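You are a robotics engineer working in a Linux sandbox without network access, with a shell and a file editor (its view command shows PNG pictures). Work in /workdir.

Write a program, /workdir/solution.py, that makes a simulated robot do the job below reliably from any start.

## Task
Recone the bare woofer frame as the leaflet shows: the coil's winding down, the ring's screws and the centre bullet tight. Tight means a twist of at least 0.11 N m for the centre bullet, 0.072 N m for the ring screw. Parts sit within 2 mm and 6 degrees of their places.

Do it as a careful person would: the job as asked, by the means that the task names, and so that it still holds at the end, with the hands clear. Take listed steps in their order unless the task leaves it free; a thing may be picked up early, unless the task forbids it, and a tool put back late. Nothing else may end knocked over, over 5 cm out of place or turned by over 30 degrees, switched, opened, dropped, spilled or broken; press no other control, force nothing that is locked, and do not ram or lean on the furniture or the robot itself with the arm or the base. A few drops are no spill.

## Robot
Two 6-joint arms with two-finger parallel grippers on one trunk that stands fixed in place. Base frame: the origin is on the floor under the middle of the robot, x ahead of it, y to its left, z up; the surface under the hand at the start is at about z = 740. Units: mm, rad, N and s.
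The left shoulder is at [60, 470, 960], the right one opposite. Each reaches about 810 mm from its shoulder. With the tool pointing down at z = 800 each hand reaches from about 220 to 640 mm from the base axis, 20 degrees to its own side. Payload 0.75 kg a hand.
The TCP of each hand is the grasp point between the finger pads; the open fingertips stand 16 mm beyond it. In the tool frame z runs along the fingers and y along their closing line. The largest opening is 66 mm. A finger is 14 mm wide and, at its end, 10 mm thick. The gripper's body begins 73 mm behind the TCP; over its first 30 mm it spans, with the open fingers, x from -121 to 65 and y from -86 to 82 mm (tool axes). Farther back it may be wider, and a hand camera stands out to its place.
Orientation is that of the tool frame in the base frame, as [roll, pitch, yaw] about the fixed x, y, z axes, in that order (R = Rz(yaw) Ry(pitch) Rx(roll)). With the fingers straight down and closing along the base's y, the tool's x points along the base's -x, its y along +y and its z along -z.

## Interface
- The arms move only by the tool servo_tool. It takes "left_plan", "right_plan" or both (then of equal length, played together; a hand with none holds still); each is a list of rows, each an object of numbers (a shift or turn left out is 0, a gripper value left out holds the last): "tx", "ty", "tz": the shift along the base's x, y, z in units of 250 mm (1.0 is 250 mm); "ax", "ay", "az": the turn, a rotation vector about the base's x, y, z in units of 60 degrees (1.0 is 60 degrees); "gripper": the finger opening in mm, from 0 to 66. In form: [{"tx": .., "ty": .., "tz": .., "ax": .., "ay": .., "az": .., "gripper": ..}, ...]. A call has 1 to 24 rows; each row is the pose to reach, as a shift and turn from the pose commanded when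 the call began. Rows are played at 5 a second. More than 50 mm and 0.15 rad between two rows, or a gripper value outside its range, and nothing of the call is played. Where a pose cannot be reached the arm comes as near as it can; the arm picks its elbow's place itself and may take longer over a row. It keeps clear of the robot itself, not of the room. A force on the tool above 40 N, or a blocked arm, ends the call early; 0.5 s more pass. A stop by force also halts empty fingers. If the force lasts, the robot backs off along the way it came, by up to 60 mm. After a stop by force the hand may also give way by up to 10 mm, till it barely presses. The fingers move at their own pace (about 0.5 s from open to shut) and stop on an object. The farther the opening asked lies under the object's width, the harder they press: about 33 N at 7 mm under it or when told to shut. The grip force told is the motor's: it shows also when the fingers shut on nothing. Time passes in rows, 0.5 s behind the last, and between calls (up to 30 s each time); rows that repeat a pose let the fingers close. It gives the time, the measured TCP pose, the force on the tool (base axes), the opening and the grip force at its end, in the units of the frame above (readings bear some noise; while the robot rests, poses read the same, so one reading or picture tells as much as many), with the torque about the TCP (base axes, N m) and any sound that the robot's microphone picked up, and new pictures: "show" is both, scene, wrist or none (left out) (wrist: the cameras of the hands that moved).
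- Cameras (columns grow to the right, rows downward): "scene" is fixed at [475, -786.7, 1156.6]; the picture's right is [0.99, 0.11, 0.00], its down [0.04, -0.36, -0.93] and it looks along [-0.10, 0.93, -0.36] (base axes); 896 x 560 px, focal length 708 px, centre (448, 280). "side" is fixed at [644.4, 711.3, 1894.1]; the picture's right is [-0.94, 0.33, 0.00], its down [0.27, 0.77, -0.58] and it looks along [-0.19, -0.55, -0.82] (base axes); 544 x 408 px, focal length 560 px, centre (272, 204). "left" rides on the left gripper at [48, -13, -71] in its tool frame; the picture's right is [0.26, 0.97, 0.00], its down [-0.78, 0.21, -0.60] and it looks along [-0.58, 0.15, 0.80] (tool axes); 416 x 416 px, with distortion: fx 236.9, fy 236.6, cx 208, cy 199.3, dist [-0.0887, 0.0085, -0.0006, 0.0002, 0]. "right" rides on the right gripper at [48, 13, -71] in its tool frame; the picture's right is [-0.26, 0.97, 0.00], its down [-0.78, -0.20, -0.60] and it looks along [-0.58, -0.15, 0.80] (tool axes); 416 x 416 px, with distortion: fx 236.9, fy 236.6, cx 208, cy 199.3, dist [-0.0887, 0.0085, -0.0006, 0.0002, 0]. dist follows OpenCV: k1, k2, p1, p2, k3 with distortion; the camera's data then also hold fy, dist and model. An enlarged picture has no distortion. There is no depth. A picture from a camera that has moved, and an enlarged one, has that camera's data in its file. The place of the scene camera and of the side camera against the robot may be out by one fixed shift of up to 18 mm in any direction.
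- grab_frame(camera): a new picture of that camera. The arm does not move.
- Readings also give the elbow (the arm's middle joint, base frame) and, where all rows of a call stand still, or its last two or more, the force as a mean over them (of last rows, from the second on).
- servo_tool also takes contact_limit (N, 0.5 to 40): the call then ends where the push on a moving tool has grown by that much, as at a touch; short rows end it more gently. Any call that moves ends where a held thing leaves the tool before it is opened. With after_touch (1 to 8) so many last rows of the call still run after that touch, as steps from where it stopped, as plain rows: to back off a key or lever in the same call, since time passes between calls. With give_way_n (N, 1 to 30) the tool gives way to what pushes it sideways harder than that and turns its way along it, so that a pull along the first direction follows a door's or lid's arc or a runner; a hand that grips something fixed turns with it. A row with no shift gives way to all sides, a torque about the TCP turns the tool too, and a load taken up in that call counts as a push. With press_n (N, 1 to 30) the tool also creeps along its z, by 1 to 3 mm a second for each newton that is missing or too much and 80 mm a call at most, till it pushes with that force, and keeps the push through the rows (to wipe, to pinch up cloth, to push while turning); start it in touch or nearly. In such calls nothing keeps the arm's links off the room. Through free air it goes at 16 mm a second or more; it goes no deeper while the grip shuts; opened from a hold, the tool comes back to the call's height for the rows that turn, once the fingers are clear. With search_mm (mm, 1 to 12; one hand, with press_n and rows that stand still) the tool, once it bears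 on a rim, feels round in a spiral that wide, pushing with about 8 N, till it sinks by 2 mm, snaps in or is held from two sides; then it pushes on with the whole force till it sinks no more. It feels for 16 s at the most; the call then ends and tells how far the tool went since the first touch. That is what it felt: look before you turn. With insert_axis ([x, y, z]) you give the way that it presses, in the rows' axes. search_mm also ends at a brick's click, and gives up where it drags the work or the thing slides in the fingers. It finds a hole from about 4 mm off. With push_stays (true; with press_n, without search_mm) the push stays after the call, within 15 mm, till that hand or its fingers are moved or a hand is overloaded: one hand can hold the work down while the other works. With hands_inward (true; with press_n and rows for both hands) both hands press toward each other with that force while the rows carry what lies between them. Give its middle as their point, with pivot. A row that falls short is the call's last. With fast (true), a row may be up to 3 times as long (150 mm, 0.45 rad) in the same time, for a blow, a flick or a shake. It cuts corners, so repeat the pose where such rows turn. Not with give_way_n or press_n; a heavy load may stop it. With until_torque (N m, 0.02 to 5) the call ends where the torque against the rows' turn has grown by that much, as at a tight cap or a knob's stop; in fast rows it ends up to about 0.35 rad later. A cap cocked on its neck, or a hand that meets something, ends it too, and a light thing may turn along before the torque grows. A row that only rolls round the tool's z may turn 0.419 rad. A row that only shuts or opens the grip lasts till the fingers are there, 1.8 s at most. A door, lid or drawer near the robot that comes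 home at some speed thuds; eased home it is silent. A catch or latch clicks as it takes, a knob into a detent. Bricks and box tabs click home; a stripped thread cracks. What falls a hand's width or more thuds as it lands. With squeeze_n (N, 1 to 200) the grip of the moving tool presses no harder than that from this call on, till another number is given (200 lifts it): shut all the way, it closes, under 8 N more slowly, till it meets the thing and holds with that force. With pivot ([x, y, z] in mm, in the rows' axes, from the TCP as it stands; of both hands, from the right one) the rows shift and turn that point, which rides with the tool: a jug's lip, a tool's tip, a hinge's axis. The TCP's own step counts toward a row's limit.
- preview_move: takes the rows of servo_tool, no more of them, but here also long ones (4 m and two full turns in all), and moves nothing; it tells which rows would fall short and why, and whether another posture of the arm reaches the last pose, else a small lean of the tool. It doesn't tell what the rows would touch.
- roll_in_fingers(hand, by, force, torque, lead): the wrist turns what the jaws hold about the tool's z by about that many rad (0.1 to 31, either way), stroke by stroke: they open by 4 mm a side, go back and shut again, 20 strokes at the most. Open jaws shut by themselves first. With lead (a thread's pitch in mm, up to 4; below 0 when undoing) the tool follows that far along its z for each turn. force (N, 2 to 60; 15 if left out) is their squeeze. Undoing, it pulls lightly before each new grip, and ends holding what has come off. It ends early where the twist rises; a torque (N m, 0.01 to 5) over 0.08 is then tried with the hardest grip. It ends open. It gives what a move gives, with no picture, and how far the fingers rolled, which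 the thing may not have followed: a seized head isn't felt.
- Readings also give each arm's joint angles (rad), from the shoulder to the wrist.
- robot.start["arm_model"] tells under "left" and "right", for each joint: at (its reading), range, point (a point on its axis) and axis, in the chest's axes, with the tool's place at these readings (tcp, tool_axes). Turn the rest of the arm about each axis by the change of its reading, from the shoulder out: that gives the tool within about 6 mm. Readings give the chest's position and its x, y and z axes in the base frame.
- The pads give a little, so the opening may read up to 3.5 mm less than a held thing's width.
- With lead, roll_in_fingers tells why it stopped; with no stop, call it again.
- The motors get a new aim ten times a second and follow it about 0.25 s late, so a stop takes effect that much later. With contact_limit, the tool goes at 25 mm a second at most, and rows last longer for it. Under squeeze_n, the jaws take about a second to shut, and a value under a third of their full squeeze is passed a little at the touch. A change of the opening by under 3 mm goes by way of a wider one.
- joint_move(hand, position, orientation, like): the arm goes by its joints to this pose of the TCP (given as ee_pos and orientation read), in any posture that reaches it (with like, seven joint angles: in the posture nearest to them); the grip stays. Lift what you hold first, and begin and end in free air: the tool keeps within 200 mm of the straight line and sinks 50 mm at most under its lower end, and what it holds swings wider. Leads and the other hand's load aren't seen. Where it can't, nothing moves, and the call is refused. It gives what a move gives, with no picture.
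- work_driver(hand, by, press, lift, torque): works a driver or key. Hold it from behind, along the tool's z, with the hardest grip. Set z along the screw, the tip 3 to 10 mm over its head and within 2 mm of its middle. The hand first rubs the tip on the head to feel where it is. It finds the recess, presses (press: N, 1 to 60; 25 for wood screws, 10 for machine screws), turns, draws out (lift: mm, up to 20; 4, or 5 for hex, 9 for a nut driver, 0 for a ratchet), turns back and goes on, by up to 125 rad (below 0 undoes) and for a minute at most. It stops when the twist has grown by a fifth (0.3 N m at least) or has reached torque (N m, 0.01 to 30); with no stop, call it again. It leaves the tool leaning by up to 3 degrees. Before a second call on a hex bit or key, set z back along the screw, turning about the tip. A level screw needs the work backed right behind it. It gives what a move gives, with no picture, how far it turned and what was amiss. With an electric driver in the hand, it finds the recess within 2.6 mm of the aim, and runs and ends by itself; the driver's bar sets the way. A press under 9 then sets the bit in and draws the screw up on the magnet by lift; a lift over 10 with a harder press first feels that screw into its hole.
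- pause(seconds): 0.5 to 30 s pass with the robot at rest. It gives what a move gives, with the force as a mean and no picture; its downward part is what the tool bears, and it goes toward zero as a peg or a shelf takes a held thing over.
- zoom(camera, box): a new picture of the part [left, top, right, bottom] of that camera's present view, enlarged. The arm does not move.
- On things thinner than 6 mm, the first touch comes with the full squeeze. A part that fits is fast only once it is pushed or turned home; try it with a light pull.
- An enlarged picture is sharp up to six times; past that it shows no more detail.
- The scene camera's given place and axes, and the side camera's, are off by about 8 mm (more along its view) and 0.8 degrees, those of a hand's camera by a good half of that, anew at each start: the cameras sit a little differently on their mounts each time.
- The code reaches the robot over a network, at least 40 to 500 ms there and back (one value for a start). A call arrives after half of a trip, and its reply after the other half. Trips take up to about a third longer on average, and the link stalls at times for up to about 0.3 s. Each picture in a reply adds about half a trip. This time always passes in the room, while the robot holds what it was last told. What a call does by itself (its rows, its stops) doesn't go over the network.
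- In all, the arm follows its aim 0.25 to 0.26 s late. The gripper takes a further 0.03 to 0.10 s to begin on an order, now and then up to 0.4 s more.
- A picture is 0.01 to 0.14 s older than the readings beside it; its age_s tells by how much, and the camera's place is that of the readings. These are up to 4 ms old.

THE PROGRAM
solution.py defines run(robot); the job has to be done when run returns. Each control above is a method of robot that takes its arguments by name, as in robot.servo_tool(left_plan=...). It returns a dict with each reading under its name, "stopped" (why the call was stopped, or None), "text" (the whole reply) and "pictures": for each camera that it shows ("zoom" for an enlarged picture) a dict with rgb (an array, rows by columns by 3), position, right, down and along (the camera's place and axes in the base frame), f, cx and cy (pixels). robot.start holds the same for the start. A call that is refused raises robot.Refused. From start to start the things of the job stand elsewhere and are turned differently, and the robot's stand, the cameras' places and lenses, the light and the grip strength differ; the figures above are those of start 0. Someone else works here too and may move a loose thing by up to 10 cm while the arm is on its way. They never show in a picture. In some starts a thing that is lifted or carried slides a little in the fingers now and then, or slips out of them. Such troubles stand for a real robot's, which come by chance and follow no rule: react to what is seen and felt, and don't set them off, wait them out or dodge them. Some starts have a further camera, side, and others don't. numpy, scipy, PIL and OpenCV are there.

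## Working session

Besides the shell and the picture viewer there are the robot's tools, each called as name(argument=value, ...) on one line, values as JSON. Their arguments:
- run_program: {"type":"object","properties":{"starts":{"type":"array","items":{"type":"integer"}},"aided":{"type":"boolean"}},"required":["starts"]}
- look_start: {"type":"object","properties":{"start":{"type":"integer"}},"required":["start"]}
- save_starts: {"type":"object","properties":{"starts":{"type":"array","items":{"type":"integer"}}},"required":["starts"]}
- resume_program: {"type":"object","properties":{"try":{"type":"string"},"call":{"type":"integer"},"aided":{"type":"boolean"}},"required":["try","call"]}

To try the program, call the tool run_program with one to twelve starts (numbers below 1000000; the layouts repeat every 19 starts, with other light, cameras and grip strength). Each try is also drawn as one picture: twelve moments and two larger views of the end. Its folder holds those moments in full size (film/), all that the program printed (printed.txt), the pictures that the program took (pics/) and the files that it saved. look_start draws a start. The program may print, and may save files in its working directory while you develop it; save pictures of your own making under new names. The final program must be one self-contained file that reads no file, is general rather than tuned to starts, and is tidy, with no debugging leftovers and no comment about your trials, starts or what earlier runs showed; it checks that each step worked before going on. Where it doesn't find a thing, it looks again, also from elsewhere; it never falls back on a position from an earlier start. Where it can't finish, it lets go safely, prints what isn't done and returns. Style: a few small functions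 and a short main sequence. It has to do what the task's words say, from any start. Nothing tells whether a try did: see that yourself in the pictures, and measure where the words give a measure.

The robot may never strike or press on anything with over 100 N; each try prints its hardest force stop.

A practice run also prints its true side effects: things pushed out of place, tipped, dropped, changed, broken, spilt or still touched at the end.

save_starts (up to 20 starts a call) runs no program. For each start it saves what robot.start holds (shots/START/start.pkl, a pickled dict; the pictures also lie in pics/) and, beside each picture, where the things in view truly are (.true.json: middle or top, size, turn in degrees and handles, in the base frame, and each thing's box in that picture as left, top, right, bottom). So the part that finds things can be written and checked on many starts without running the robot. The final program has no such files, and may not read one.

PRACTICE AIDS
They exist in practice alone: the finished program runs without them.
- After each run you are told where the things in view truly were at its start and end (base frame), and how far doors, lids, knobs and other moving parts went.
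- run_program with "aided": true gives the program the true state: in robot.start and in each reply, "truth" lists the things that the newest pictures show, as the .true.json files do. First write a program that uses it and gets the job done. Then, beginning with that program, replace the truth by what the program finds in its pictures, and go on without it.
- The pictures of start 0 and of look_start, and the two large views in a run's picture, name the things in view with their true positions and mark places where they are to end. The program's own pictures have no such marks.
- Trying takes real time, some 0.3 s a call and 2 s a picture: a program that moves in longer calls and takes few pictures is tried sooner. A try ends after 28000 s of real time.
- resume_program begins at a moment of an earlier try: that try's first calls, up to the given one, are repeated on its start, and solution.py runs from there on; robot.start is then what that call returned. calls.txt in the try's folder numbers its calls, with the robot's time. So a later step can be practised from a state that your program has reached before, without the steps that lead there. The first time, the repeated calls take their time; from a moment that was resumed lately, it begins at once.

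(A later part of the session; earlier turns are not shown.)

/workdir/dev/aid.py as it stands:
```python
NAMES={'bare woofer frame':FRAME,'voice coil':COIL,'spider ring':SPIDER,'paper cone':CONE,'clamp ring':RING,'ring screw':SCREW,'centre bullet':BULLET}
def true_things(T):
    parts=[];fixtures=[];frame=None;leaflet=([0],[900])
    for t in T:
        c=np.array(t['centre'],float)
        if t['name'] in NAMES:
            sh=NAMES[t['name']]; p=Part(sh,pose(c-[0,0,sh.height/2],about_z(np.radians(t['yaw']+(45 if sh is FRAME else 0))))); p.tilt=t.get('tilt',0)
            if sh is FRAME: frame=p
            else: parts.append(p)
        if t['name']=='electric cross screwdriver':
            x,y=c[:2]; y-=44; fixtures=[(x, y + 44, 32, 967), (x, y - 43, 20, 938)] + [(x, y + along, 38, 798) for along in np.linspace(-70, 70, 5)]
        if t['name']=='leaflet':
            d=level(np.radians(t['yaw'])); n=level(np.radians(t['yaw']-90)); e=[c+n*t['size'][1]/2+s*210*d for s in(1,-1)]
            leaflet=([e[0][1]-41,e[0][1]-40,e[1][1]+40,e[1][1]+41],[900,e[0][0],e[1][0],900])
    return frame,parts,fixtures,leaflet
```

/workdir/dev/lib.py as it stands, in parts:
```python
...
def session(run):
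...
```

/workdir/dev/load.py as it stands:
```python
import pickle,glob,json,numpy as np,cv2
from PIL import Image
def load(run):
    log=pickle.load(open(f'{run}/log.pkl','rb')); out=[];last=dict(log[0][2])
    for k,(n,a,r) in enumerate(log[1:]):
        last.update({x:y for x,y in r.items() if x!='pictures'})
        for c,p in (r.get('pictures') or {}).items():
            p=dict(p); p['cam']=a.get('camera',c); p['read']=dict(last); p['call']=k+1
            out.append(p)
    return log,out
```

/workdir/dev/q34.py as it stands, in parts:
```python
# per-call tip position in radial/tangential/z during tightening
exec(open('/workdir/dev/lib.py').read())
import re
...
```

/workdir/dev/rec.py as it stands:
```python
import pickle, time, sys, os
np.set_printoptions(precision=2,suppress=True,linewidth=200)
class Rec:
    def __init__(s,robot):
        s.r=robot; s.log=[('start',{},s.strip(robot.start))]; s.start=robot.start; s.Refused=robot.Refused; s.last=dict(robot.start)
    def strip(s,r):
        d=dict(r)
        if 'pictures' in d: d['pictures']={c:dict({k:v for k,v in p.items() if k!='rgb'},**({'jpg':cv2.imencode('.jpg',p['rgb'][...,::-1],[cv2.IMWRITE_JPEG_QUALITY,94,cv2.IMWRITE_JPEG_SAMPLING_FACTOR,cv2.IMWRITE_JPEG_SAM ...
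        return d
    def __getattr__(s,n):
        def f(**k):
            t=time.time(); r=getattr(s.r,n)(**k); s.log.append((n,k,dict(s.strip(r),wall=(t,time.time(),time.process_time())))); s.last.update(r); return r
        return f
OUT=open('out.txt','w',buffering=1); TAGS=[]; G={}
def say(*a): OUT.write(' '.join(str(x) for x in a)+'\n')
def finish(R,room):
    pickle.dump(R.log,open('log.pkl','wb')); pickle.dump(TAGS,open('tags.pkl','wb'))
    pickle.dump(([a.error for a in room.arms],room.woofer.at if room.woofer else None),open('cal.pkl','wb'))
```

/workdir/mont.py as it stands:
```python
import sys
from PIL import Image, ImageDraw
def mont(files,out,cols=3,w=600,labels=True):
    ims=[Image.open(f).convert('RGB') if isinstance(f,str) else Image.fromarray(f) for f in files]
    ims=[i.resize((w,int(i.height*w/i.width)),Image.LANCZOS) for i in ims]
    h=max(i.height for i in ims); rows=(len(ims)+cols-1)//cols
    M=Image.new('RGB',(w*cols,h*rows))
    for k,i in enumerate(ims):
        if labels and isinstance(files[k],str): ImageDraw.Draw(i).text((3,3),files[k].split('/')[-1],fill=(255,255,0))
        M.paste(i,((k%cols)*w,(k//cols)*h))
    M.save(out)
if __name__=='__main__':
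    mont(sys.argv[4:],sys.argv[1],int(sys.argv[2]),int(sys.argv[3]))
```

View /workdir/v/a.png

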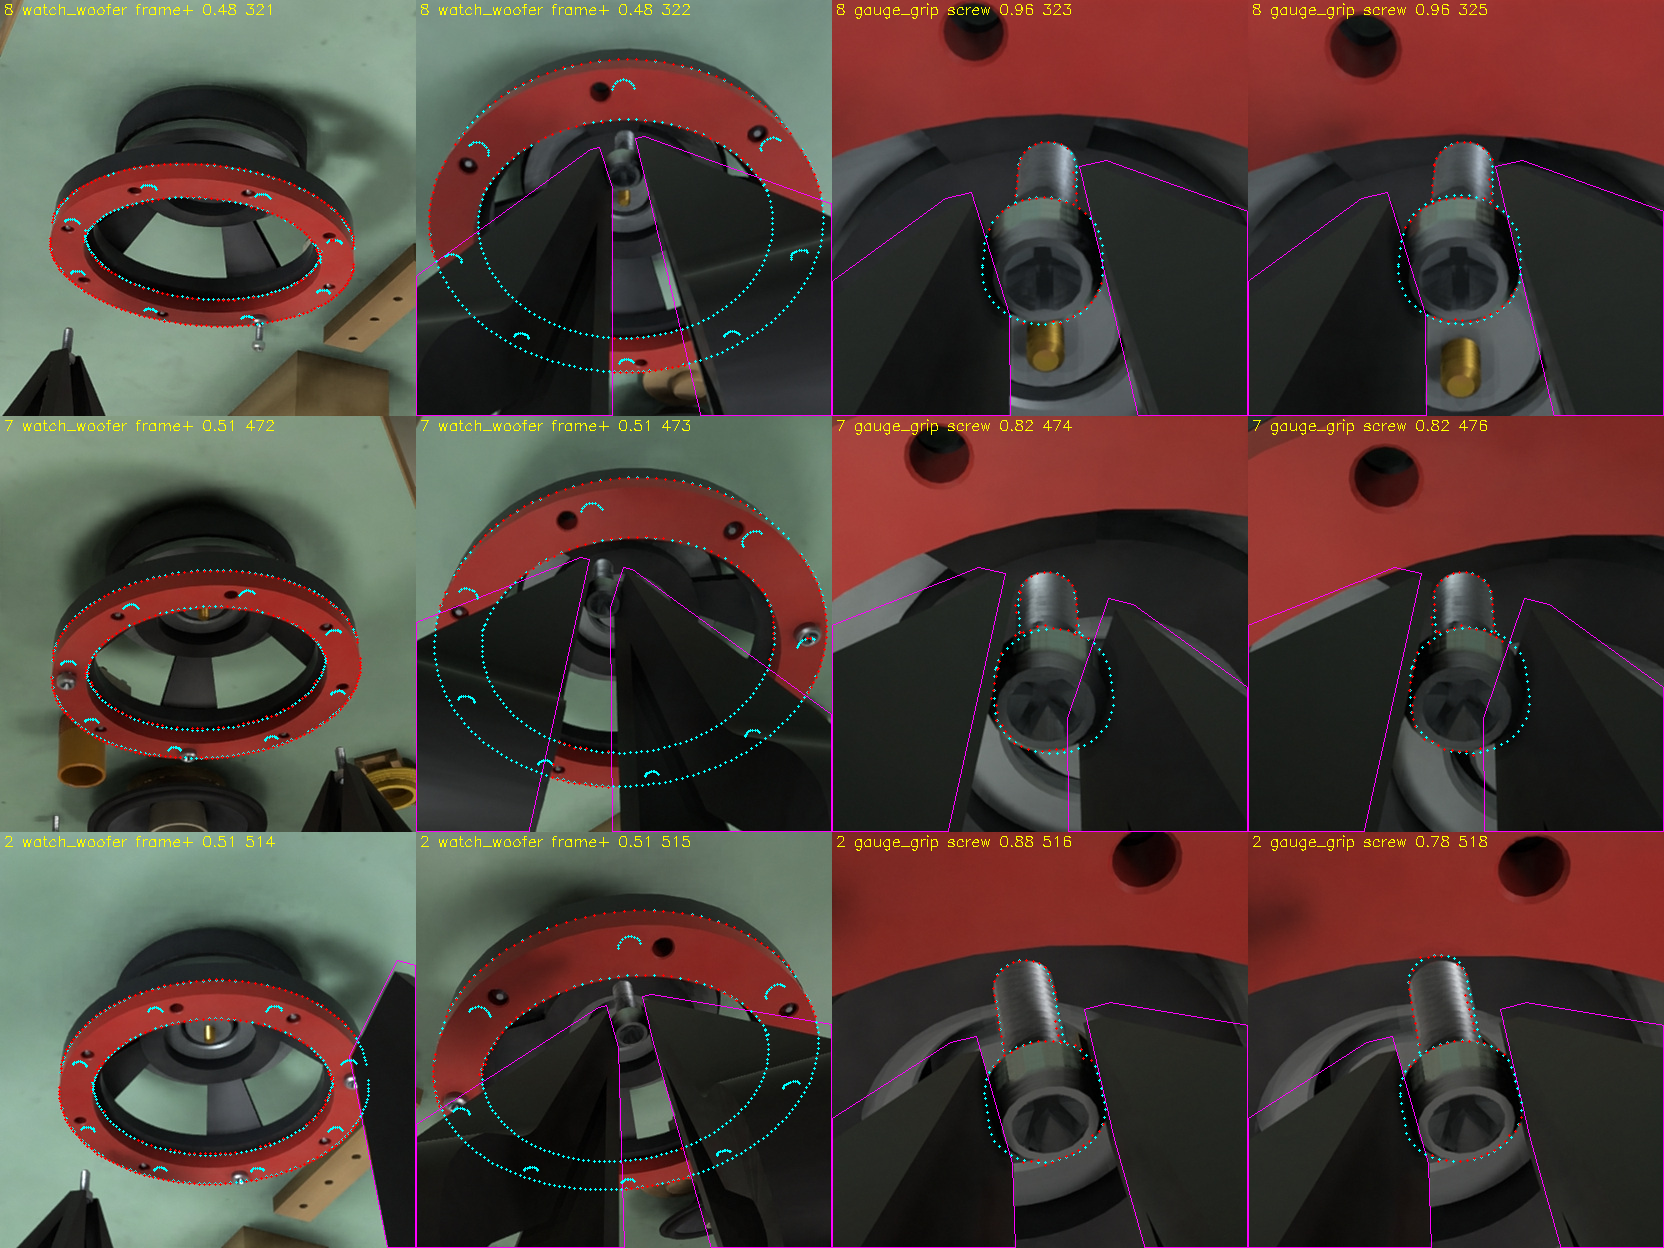

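```bash
cd /workdir
grep -h 'CLOSE\|^STATE\|TROUBLE' runs/029_start{3,14,9,10}/out.txt | cut -c1-260; cat > dev/q35.py <<'E'
exec(open('/workdir/dev/lib.py').read())
ims=[]
for run in sys.argv[2:]:
    log,arms,F,V,tags=session(run)
    for t,calls,(c0,tr) in [t for t in tags if t[0].startswith('close') and t[0].split()[1] in sys.argv[1].split(',')]:
        for c in calls:
            im=V[c].rgb.copy(); cv2.putText(im,f"{run[9:]} {c} t{tr['tilt']}",(3,24),0,.9,(255,255,0),2); ims.append(im)
mont(ims,'v/a.png',8,210)
E
python3 dev/q35.py screw 029_start3 029_start14 029_start9
```

```text
CLOSE leaning screw [434.0, -302.0, 748.0] y99 t44 [9.0, 9.0, 18.0] right 121 [110, 114, 118, 123]
CLOSE upright screw [563.0, 138.0, 749.0] y44 t0 [9.0, 9.0, 18.0] left 121 [134, 137, 141, 145]
CLOSE drop screw [561.0, 139.0, 749.0] y44 t0 [9.0, 9.0, 18.0] left 121 [177, 180, 184, 188]
CLOSE drop screw [493.0, 97.0, 743.0] y80 t80 [9.0, 9.0, 18.0] left 121 [218, 221, 225, 229]
CLOSE drop screw [330.0, 125.0, 749.0] y-111 t0 [9.0, 9.0, 18.0] left 121 [259, 263, 266, 270]
CLOSE drop bullet [551.0, 22.0, 777.0] y-113 t0 [23.0, 23.0, 74.0] left 121 [300, 304, 307, 310]
CLOSE drop coil [299.0, 376.0, 755.0] y43 t90 [29.0, 29.0, 40.0] left 121 [337, 341, 345, 349]
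CLOSE drop spider [324.0, 224.0, 754.0] y-96 t0 [58.0, 58.0, 8.0] left 121 [386, 390, 395, 399]
CLOSE drop cone [495.0, 291.0, 754.0] y58 t0 [123.0, 123.0, 28.0] left 121 [429, 433, 436, 440]
STATE end ['frame [395.0, -33.0, 776.0] y97 t0', 'coil [299.0, 376.0, 755.0] y43 t90', 'bullet [551.0, 22.0, 777.0] y-113 t0', 'screw [434.0, -302.0, 748.0] y99 t44', 'screw [493.0, 97.0, 743.0] y80 t80']
CLOSE leaning screw [312.0, -189.0, 748.0] y-112 t44 [9.0, 9.0, 18.0] right 121 [116, 120, 124, 128]
CLOSE upright screw [349.0, -216.0, 749.0] y72 t0 [9.0, 9.0, 18.0] right 121 [136, 140, 144, 148]
CLOSE drop screw [409.0, 102.0, 749.0] y118 t0 [9.0, 9.0, 18.0] left 121 [179, 181, 184, 188]
CLOSE drop screw [355.0, -214.0, 743.0] y146 t80 [9.0, 9.0, 18.0] right 121 [218, 222, 226, 230]
< TROUBLE pick the screw is not where it was
TROUBLE the screw is not where it was
CLOSE drop bullet [506.0, 71.0, 777.0] y-89 t0 [23.0, 23.0, 74.0] left 121 [267, 271, 275, 278]
CLOSE drop coil [304.0, 136.0, 760.0] y-122 t0 [29.0, 29.0, 40.0] left 121 [308, 312, 315, 319]
CLOSE drop spider [321.0, 227.0, 754.0] y-90 t0 [58.0, 58.0, 8.0] left 121 [357, 361, 364, 367]
CLOSE drop cone [492.0, 233.0, 758.0] y-73 t13 [123.0, 123.0, 28.0] left 121 [396, 399, 402, 406]
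STATE end ['frame [366.0, -10.0, 776.0] y-4 t0', 'bullet [506.0, 71.0, 777.0] y-89 t0', 'screw [355.0, -214.0, 743.0] y146 t80', 'screw [312.0, -189.0, 748.0] y-112 t44']
CLOSE upright screw [376.0, -120.0, 749.0] y37 t0 [9.0, 9.0, 18.0] right 121 [114, 118, 121, 124]
CLOSE drop screw [334.0, -131.0, 749.0] y-76 t0 [9.0, 9.0, 18.0] right 121 [152, 156, 159, 163]
CLOSE drop screw [370.0, -113.0, 743.0] y-6 t80 [9.0, 9.0, 18.0] right 104 [191, 195, 198, 201]
CLOSE drop screw [596.0, 231.0, 749.0] y-158 t0 [9.0, 9.0, 18.0] left 121 [234, 238, 243, 246]
CLOSE drop bullet [533.0, 35.0, 752.0] y-138 t90 [23.0, 23.0, 74.0] left 102 [279, 283, 288, 291]
CLOSE drop coil [271.0, 144.0, 755.0] y63 t90 [29.0, 29.0, 40.0] left 109 [320, 326, 329, 333]
CLOSE drop spider [333.0, 230.0, 754.0] y-94 t0 [58.0, 58.0, 8.0] left 121 [370, 373, 376, 379]
CLOSE drop cone [464.0, 187.0, 767.0] y-92 t16 [123.0, 123.0, 28.0] left 121 [407, 409, 411, 415]
STATE end ['frame [368.0, -18.0, 776.0] y-90 t0', 'coil [271.0, 144.0, 755.0] y63 t90', 'bullet [533.0, 35.0, 752.0] y-138 t90']
< TROUBLE insert the ring does not go down to its seat
TROUBLE the ring does not go down to its seat
< TROUBLE pick the ring slipped out of the fingers
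TROUBLE the ring slipped out of the fingers
STATE slip ['frame [375.0, 24.0, 776.0] y-98 t0', 'coil [376.0, 24.0, 772.0] y-30 t0', 'bullet [375.0, 24.0, 803.0] y-63 t0']
CLOSE slip ring [368.0, -159.0, 744.0] y-98 t0 [150.0, 150.0, 8.0] right 121 [582, 585, 589, 594]
< TROUBLE insert the ring does not go down to its seat
TROUBLE the ring does not go down to its seat
< TROUBLE pick the ring is no longer under the hand
TROUBLE the ring is no longer under the hand
STATE end ['frame [376.0, 24.0, 776.0] y-98 t0', 'coil [376.0, 24.0, 772.0] y-30 t0', 'bullet [376.0, 24.0, 803.0] y-62 t0']
```

View /workdir/v/a.png

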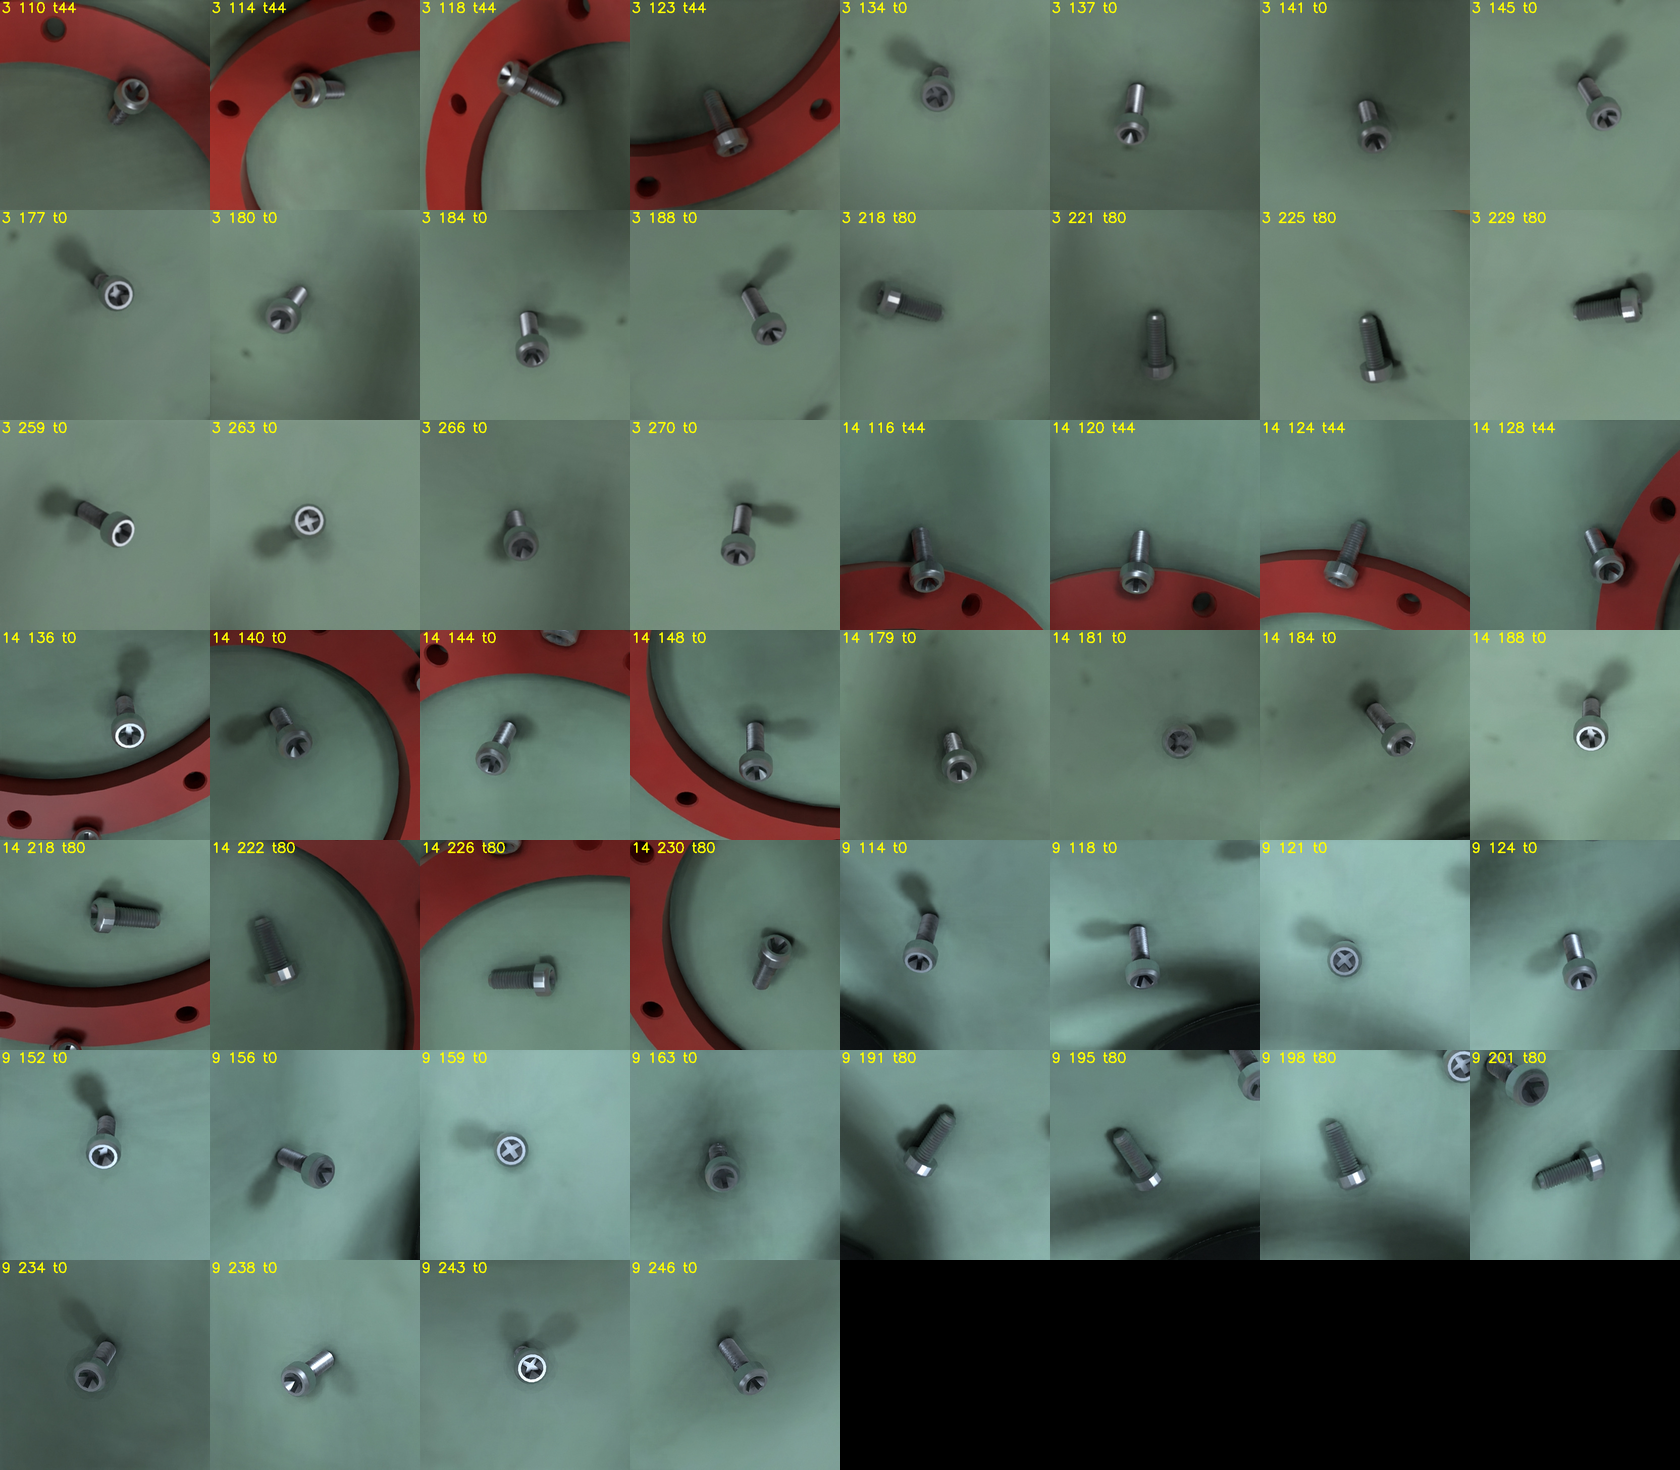

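```bash
cd /workdir && for f in $(grep -l 'slipped\|left the tool\|no longer under\|not where it was' runs/02[6-9]*/out.txt); do echo "== $f"; grep -B6 '< TROUBLE.*\(slipped\|no longer\|not where\)' $f | grep -v '^      c' | cut -c1-190; done 2>/dev/null | head -150
```

```text
== runs/026_start1/out.txt
< calibrate [[0.3, 0.1, 0.3, 0.2, 0.2, 0.2, 0.2, 0.2, 0.1, 0.3, 0.1, 0.3, 0.2], [0.3, 0.5, 0.2, 0.3, 0.2, 0.2, 0.3, 0.2, 0.1, 0.3, 0.3, 0.2, 0.4]]
> plan 104 t 242.6 w 284 cpu 29
< plan right [ 386. -195.  744.] tilt 0 span 451 place 0
> pick 104 t 242.6 w 284 cpu 30 right
  fit pick ring [107] [0.29 0.11 0.  ] [ 0.  0. -0.] 0.9 at [ 386.4 -195.2  744. ] true [392.0, -195.0, 744.0] y4 t0
  fit pick ring [109] [0. 0. 0.] [0. 0. 0.] 0.0 at [ 386.4 -195.2  744. ] true [341.0, -199.0, 744.0] y4 t0
< TROUBLE pick the ring is no longer under the hand
== runs/026_start10/out.txt
    grip 181 22.1 17.6
    grip 182 22.1 17.6
  fit gauge_grip bullet [184] [-0.51  0.37  1.12] [ 0.5 -0.2 -0. ] 0.98 at [517.3 154.6 807.2] true [519.0, 154.0, 806.0] y169 t0
> insert 185 t 346.2 w 405 cpu 32 left
    !! 185 ['stopped in row 6 (left hand): the held thing left the tool; the commanded pose is now the measured one']
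< TROUBLE insert the bullet slipped out of the fingers
--
  fit find/s ring [225, 227] [-0.03 -0.    0.  ] [ 0.   0.  -0.4] 0.97 at [ 357.6 -157.4  744. ]
< survey [('cone', [463.0, 283.0, 756.0]), ('spider', [334.0, 282.0, 754.0]), ('ring', [358.0, -157.0, 744.0]), ('bullet', [569.0, -506.0, 777.0]), ('screw', [418.0, -242.0, 749.0]), ('screw
> plan 228 t 434.8 w 495 cpu 39
< plan right [ 569. -506.  777.] tilt 8 span 483 place 0
> pick 228 t 434.8 w 496 cpu 40 right
  fit pick bullet [233] [0. 0. 0.] [0. 0. 0.] 0.0 at [ 569. -506.  777.] true [495.0, 136.0, 752.0] y134 t90
< TROUBLE pick the bullet is not where it was
--
  fit find/s ring [252, 254] [-0.05 -0.01  0.  ] [ 0.   0.  -0.4] 0.98 at [ 357.4 -157.6  744. ]
< survey [('cone', [463.0, 283.0, 757.0]), ('spider', [334.0, 282.0, 754.0]), ('ring', [357.0, -158.0, 744.0]), ('bullet', [569.0, -506.0, 777.0]), ('screw', [454.0, 151.0, 749.0]), ('screw'
> plan 255 t 492.9 w 551 cpu 43
< plan right [ 569. -506.  777.] tilt 8 span 483 place 0
> pick 255 t 492.9 w 551 cpu 44 right
  fit pick bullet [260] [0. 0. 0.] [0. 0. 0.] 0.0 at [ 569. -506.  777.] true [495.0, 136.0, 752.0] y134 t90
< TROUBLE pick the bullet is not where it was
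== runs/026_start16/out.txt
  fit find/s frame [109] [-0.05 -0.12  0.13] [-0.  0.  0.] 0.69 at [404.4  20.9 775.8]
< calibrate [[0.2, 0.1, 0.3, 0.3, 0.5, 0.4, 0.3, 0.5, 0.3, 0.3, 0.4, 0.2, 0.4], [0.4, 0.3, 0.2, 0.2, 0.2, 0.2, 0.2, 0.2, 0.2, 0.2, 0.2, 0.1, 0.3]]
> plan 110 t 242.6 w 282 cpu 27
< plan left [416. 227. 760.] tilt 0 span 434 place 0
> pick 110 t 242.6 w 283 cpu 28 left
  fit pick coil [112] [0. 0. 0.] [0. 0. 0.] 0.0 at [415.9 227.4 760. ] true [419.0, 226.0, 760.0] y-162 t0
< TROUBLE pick the coil is not where it was
== runs/026_start2/out.txt
    grip 126 15.6 18.1
    grip 127 15.4 33.0
    !! 128 ['stopped in row 6 (right hand): the held thing left the tool; the commanded pose is now the measured one']
< TROUBLE pick the ring slipped out of the fingers
== runs/026_start7/out.txt
    grip 118 15.4 20.1
    grip 119 15.4 19.8
  fit gauge_grip ring [121] [ 1.59 -0.61  0.07] [-0.7  0.  -1.1] 0.89 at [ 398.  -327.8  773.9] true [402.0, -323.0, 774.0] y-99 t0
> insert 122 t 262.7 w 303 cpu 31 right
    !! 122 ['stopped in row 7 (right hand): the held thing left the tool; the commanded pose is now the measured one']
< TROUBLE insert the ring slipped out of the fingers
--
< lower 4.39
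    !! 179 ['stopped in row 4 (right hand): the held thing left the tool; the commanded pose is now the measured one']
< TROUBLE insert the ring slipped out of the fingers
== runs/026_start8/out.txt
< calibrate [[0.2, 0.2, 0.3, 0.3, 0.4, 0.2, 0.4, 0.3, 0.3, 0.2, 0.3, 0.2, 0.3], [0.3, 0.4, 0.4, 0.3, 0.2, 0.3, 0.2, 0.3, 0.3, 0.3, 0.2, 0.4, 0.3]]
> plan 106 t 241.3 w 271 cpu 26
< plan right [532. -65. 760.] tilt 16 span 564 place 0
> pick 106 t 241.3 w 272 cpu 27 right
  fit pick coil [109] [ 3.48 -1.25  0.  ] [0. 0. 0.] 0.65 at [535.6 -66.3 760. ] true [535.0, -64.0, 760.0] y160 t0
  fit pick coil [111] [0. 0. 0.] [0. 0. 0.] 0.0 at [535.6 -66.3 760. ] true [589.0, -82.0, 760.0] y158 t0
< TROUBLE pick the coil is no longer under the hand
--
< survey [('cone', [518.0, 114.0, 758.0]), ('spider', [336.0, 130.0, 754.0]), ('coil', [588.0, -82.0, 760.0]), ('ring', [384.0, -320.0, 744.0]), ('bullet', [574.0, -128.0, 777.0]), ('screw',
> plan 131 t 297.4 w 328 cpu 33
< plan right [588. -82. 760.] tilt 32 span 568 place 0
> pick 131 t 297.4 w 328 cpu 33 right
  fit pick coil [137] [ 1.72 -2.8   0.  ] [0. 0. 0.] 0.54 at [589.4 -84.4 760. ] true [589.0, -82.0, 760.0] y158 t0
  fit pick coil [139] [0. 0. 0.] [0. 0. 0.] 0.0 at [589.4 -84.4 760. ] true [589.0, -82.0, 760.0] y158 t0
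< TROUBLE pick the coil is no longer under the hand
--
< survey [('cone', [518.0, 114.0, 758.0]), ('spider', [336.0, 130.0, 754.0]), ('coil', [588.0, -82.0, 760.0]), ('ring', [384.0, -320.0, 744.0]), ('bullet', [575.0, -128.0, 777.0]), ('screw',
> plan 160 t 360.6 w 387 cpu 38
< plan right [588. -82. 760.] tilt 32 span 568 place 0
> pick 160 t 360.6 w 388 cpu 38 right
  fit pick coil [165] [ 1.07 -2.81  0.  ] [0. 0. 0.] 0.55 at [588.8 -84.3 760. ] true [589.0, -82.0, 760.0] y158 t0
  fit pick coil [167] [0. 0. 0.] [0. 0. 0.] 0.0 at [588.8 -84.3 760. ] true [589.0, -82.0, 760.0] y158 t0
< TROUBLE pick the coil is no longer under the hand
== runs/028_start12/out.txt
    grip 273 15.6 19.2
    grip 274 15.3 33.3
    !! 275 ['stopped in row 6 (right hand): the held thing left the tool; the commanded pose is now the measured one']
< TROUBLE pick the ring slipped out of the fingers
--
    grip 583 15.5 18.3
    grip 584 15.5 33.2
    !! 585 ['stopped in row 6 (right hand): the held thing left the tool; the commanded pose is now the measured one']
< TROUBLE pick the ring slipped out of the fingers
== runs/028_start3/out.txt
CLOSE leaning screw [434.0, -302.0, 748.0] y99 t44 [9.0, 9.0, 18.0] right 121 [112, 116, 120, 125]
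CLOSE upright screw [563.0, 138.0, 749.0] y44 t0 [9.0, 9.0, 18.0] left 121 [136, 139, 143, 147]
> plan 148 t 318.4 w 355 cpu 35
< plan left [568. 132. 749.] tilt 32 span 502 place 0
> pick 148 t 318.4 w 356 cpu 36 left
  fit pick screw [152] [0. 0. 0.] [0. 0. 0.] 0.0 at [567.5 131.5 749. ] true [539.0, 72.0, 743.0] y21 t80
< TROUBLE pick the screw is not where it was
TROUBLE the screw is not where it was
> plan 153 t 329.1 w 367 cpu 36
< plan left [568. 132. 749.] tilt 32 span 502 place 0
> pick 153 t 329.1 w 368 cpu 37 left
  fit pick screw [154] [0. 0. 0.] [0. 0. 0.] 0.0 at [567.5 131.5 749. ] true [539.0, 72.0, 743.0] y21 t80
< TROUBLE pick the screw is not where it was
TROUBLE the screw is not where it was
> plan 155 t 331.6 w 370 cpu 37
< plan left [568. 132. 749.] tilt 32 span 502 place 0
> pick 155 t 331.6 w 371 cpu 38 left
  fit pick screw [156] [0. 0. 0.] [0. 0. 0.] 0.0 at [567.5 131.5 749. ] true [539.0, 72.0, 743.0] y21 t80
< TROUBLE pick the screw is not where it was
== runs/028_start4/out.txt
  fit gauge_grip ring [404] [-0.12  1.12 -5.92] [ 0.6 -1.  -0.8] 0.5 at [413.9  26.1 818.7] true [412.0, 30.0, 816.0] y3 t2
    !! 409 ['stopped in row 1 (right hand): the held thing left the tool; the commanded pose is now the measured one']
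< TROUBLE insert the ring slipped out of the fingers
== runs/028_start5/out.txt
> calibrate 88 t 217.1 w 239 cpu 26
< calibrate [[0.2, 0.2, 0.3, 0.2, 0.2, 0.4, 0.3, 0.4, 0.2, 0.3, 0.3, 0.4, 0.2], [0.2, 0.2, 0.2, 0.2, 0.3, 0.2, 0.2, 0.2, 0.2, 0.2, 0.2, 0.2, 0.3]]
> plan 132 t 329.5 w 345 cpu 35
< plan left [495. 122. 760.] tilt 0 span 561 place 0
> pick 132 t 329.5 w 346 cpu 36 left
  fit pick coil [135] [0. 0. 0.] [0. 0. 0.] 0.0 at [495.5 121.8 760. ] true [563.0, 146.0, 760.0] y161 t0
< TROUBLE pick the coil is not where it was
== runs/028_start6/out.txt
== runs/028_start8/out.txt
   ST seated ['[295.0, -109.0, 808.0] y-120 t0', '[319.0, -16.0, 811.0] y169 t0', '[388.0, -133.0, 812.0] y132 t0', '[354.0, -75.0, 776.0] y75 t0']
> plan 889 t 1283.0 w 3822 cpu 70
< plan right [ 476. -270.  749.] tilt 0 span 460 place 0
> pick 889 t 1283.0 w 3823 cpu 70 right
  fit pick screw [892] [ 1.23 -2.2   0.  ] [0. 0. 0.] 0.66 at [ 477.2 -272.7  749. ] true [477.0, -270.0, 749.0] y46 t0
  fit pick screw [894] [0. 0. 0.] [0. 0. 0.] 0.0 at [ 477.2 -272.7  749. ] true [464.0, -198.0, 743.0] y41 t80
< TROUBLE pick the screw is no longer under the hand
== runs/029_start1/out.txt
== runs/029_start10/out.txt
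    grip 569 15.6 19.9
    grip 570 15.6 19.8
< TROUBLE pick the ring slipped out of the fingers
--
< survey [('cone', [463.0, 283.0, 757.0]), ('spider', [333.0, 282.0, 754.0]), ('ring', [366.0, -157.0, 744.0]), ('screw', [418.0, -242.0, 749.0]), ('screw', [454.0, 151.0, 749.0]), ('screw',
> plan 842 t 1246.9 w 1586 cpu 122
< plan right [ 366. -157.  744.] tilt 0 span 371 place 0
> pick 842 t 1246.9 w 1588 cpu 124 right
  fit pick ring [848] [ 0.67 -0.69  0.  ] [ 0.  0. -0.] 0.96 at [ 366.5 -158.   744. ] true [369.0, -159.0, 744.0] y-99 t0
  fit pick ring [850] [0. 0. 0.] [0. 0. 0.] 0.0 at [ 366.5 -158.   744. ] true [327.0, -105.0, 744.0] y-98 t0
< TROUBLE pick the ring is no longer under the hand
== runs/029_start12/out.txt
== runs/029_start14/out.txt
  fit gauge_grip screw [205] [ 1.12 -0.45  0.15] [1.7 0.8 0.5] 0.42 at [ 355.7 -222.3  779.2] true [350.0, -217.0, 779.0] y72 t3
CLOSE drop screw [355.0, -214.0, 743.0] y146 t80 [9.0, 9.0, 18.0] right 121 [218, 222, 226, 230]
> plan 231 t 490.0 w 619 cpu 88
< plan left [252.  50. 749.] tilt 24 span 458 place 0
> pick 231 t 490.0 w 622 cpu 90 left
```

```bash
cd /workdir && grep -h '!!' runs/02[6-9]*/out.txt | sed 's/.*\[/[/' | sed 's/[0-9.]\+/N/g' | sort | uniq -c | sort -rn | head -20; for r in 026 028 029; do echo $r picks $(cat runs/${r}_*/out.txt | grep -c '^> pick'); done
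```

```text
     65 ['stopped in row N (right hand): the torque grew by the amount asked; the commanded pose is now the measured one']
     15 ['stopped in row N (left hand): the torque grew by the amount asked; the commanded pose is now the measured one']
     13 ['stopped in row N (right hand): the held thing left the tool; the commanded pose is now the measured one']
      8 ['stopped in row N (left hand): the held thing left the tool; the commanded pose is now the measured one']
      4 ['turned: N', 'stopped: the bit has left its recess']
      3 ['stopped in row N (right hand): the force on the tool passed its limit at N N (the readings are from after the stop); the commanded pose is now the me']
      2 ['stopped in row N (left hand): the force on the tool passed its limit at N N (the readings are from after the stop); the commanded pose is now the mea']
      2 ['left hand out of reach, approached as far as the arm can: row N (row N: joint N at its end (N is at the shoulder); short by N mm and N rad)']
      1 ['heard: thud, thud']
      1 ['heard: thud']
026 picks 37
028 picks 82
029 picks 59
```

```bash
cd /workdir && cat build.sh && wc -l src/*.py dev/*.py | tail -120
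```

```text
#!/bin/bash
# build.sh: final program;  build.sh dev/eN.py: program + recorder + experiment
cd /workdir; if [ -n "$1" ]; then cat src/*.py dev/rec.py dev/aid.py dev/trace.py "$@" > solution.py; else cat src/*.py > solution.py; fi; python3 -m py_compile solution.py
    86 src/a_geometry.py
   181 src/b_arm.py
   133 src/c_parts.py
   133 src/d_vision.py
    95 src/e_finding.py
   147 src/f_planning.py
    69 src/g_calibrate.py
    57 src/h_survey.py
   203 src/i_handling.py
    35 src/z_main.py
    15 dev/aid.py
    49 dev/base.py
    63 dev/cal.py
    17 dev/cal2.py
    25 dev/cal3.py
    50 dev/common.py
    29 dev/e1.py
    23 dev/e10.py
    23 dev/e11.py
    11 dev/e12.py
    22 dev/e13.py
    23 dev/e14.py
    28 dev/e15.py
    30 dev/e16.py
    37 dev/e17.py
    65 dev/e18.py
    67 dev/e19.py
    35 dev/e2.py
    20 dev/e3.py
    15 dev/e4.py
    16 dev/e5.py
    34 dev/e6.py
    31 dev/e7.py
    49 dev/e8.py
    21 dev/e9.py
    18 dev/geo.py
    22 dev/h1.py
    11 dev/h2.py
     8 dev/jl.py
    18 dev/kin.py
    33 dev/lib.py
    10 dev/load.py
    68 dev/mock.py
    11 dev/p5.py
    15 dev/play.py
    19 dev/play2.py
    23 dev/play3.py
    10 dev/plot.py
    17 dev/q1.py
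     8 dev/q10.py
    18 dev/q11.py
    21 dev/q12.py
     6 dev/q13.py
    12 dev/q14.py
    14 dev/q15.py
    14 dev/q16.py
     7 dev/q17.py
     6 dev/q18.py
    32 dev/q19.py
    12 dev/q2.py
    16 dev/q20.py
    14 dev/q21.py
    14 dev/q22.py
    14 dev/q23.py
    14 dev/q24.py
     8 dev/q25.py
    14 dev/q26.py
    12 dev/q27.py
     7 dev/q28.py
    27 dev/q29.py
    10 dev/q3.py
    31 dev/q30.py
    12 dev/q31.py
     7 dev/q32.py
    13 dev/q33.py
    14 dev/q34.py
     8 dev/q35.py
    28 dev/q4.py
     8 dev/q5.py
    34 dev/q6.py
    29 dev/q7.py
    28 dev/q8.py
    19 dev/q9.py
    18 dev/rec.py
     9 dev/sh2.py
    11 dev/show.py
    17 dev/sk.py
    14 dev/st.py
     8 dev/sv.py
    22 dev/t1.py
    68 dev/trace.py
  2918 total
```

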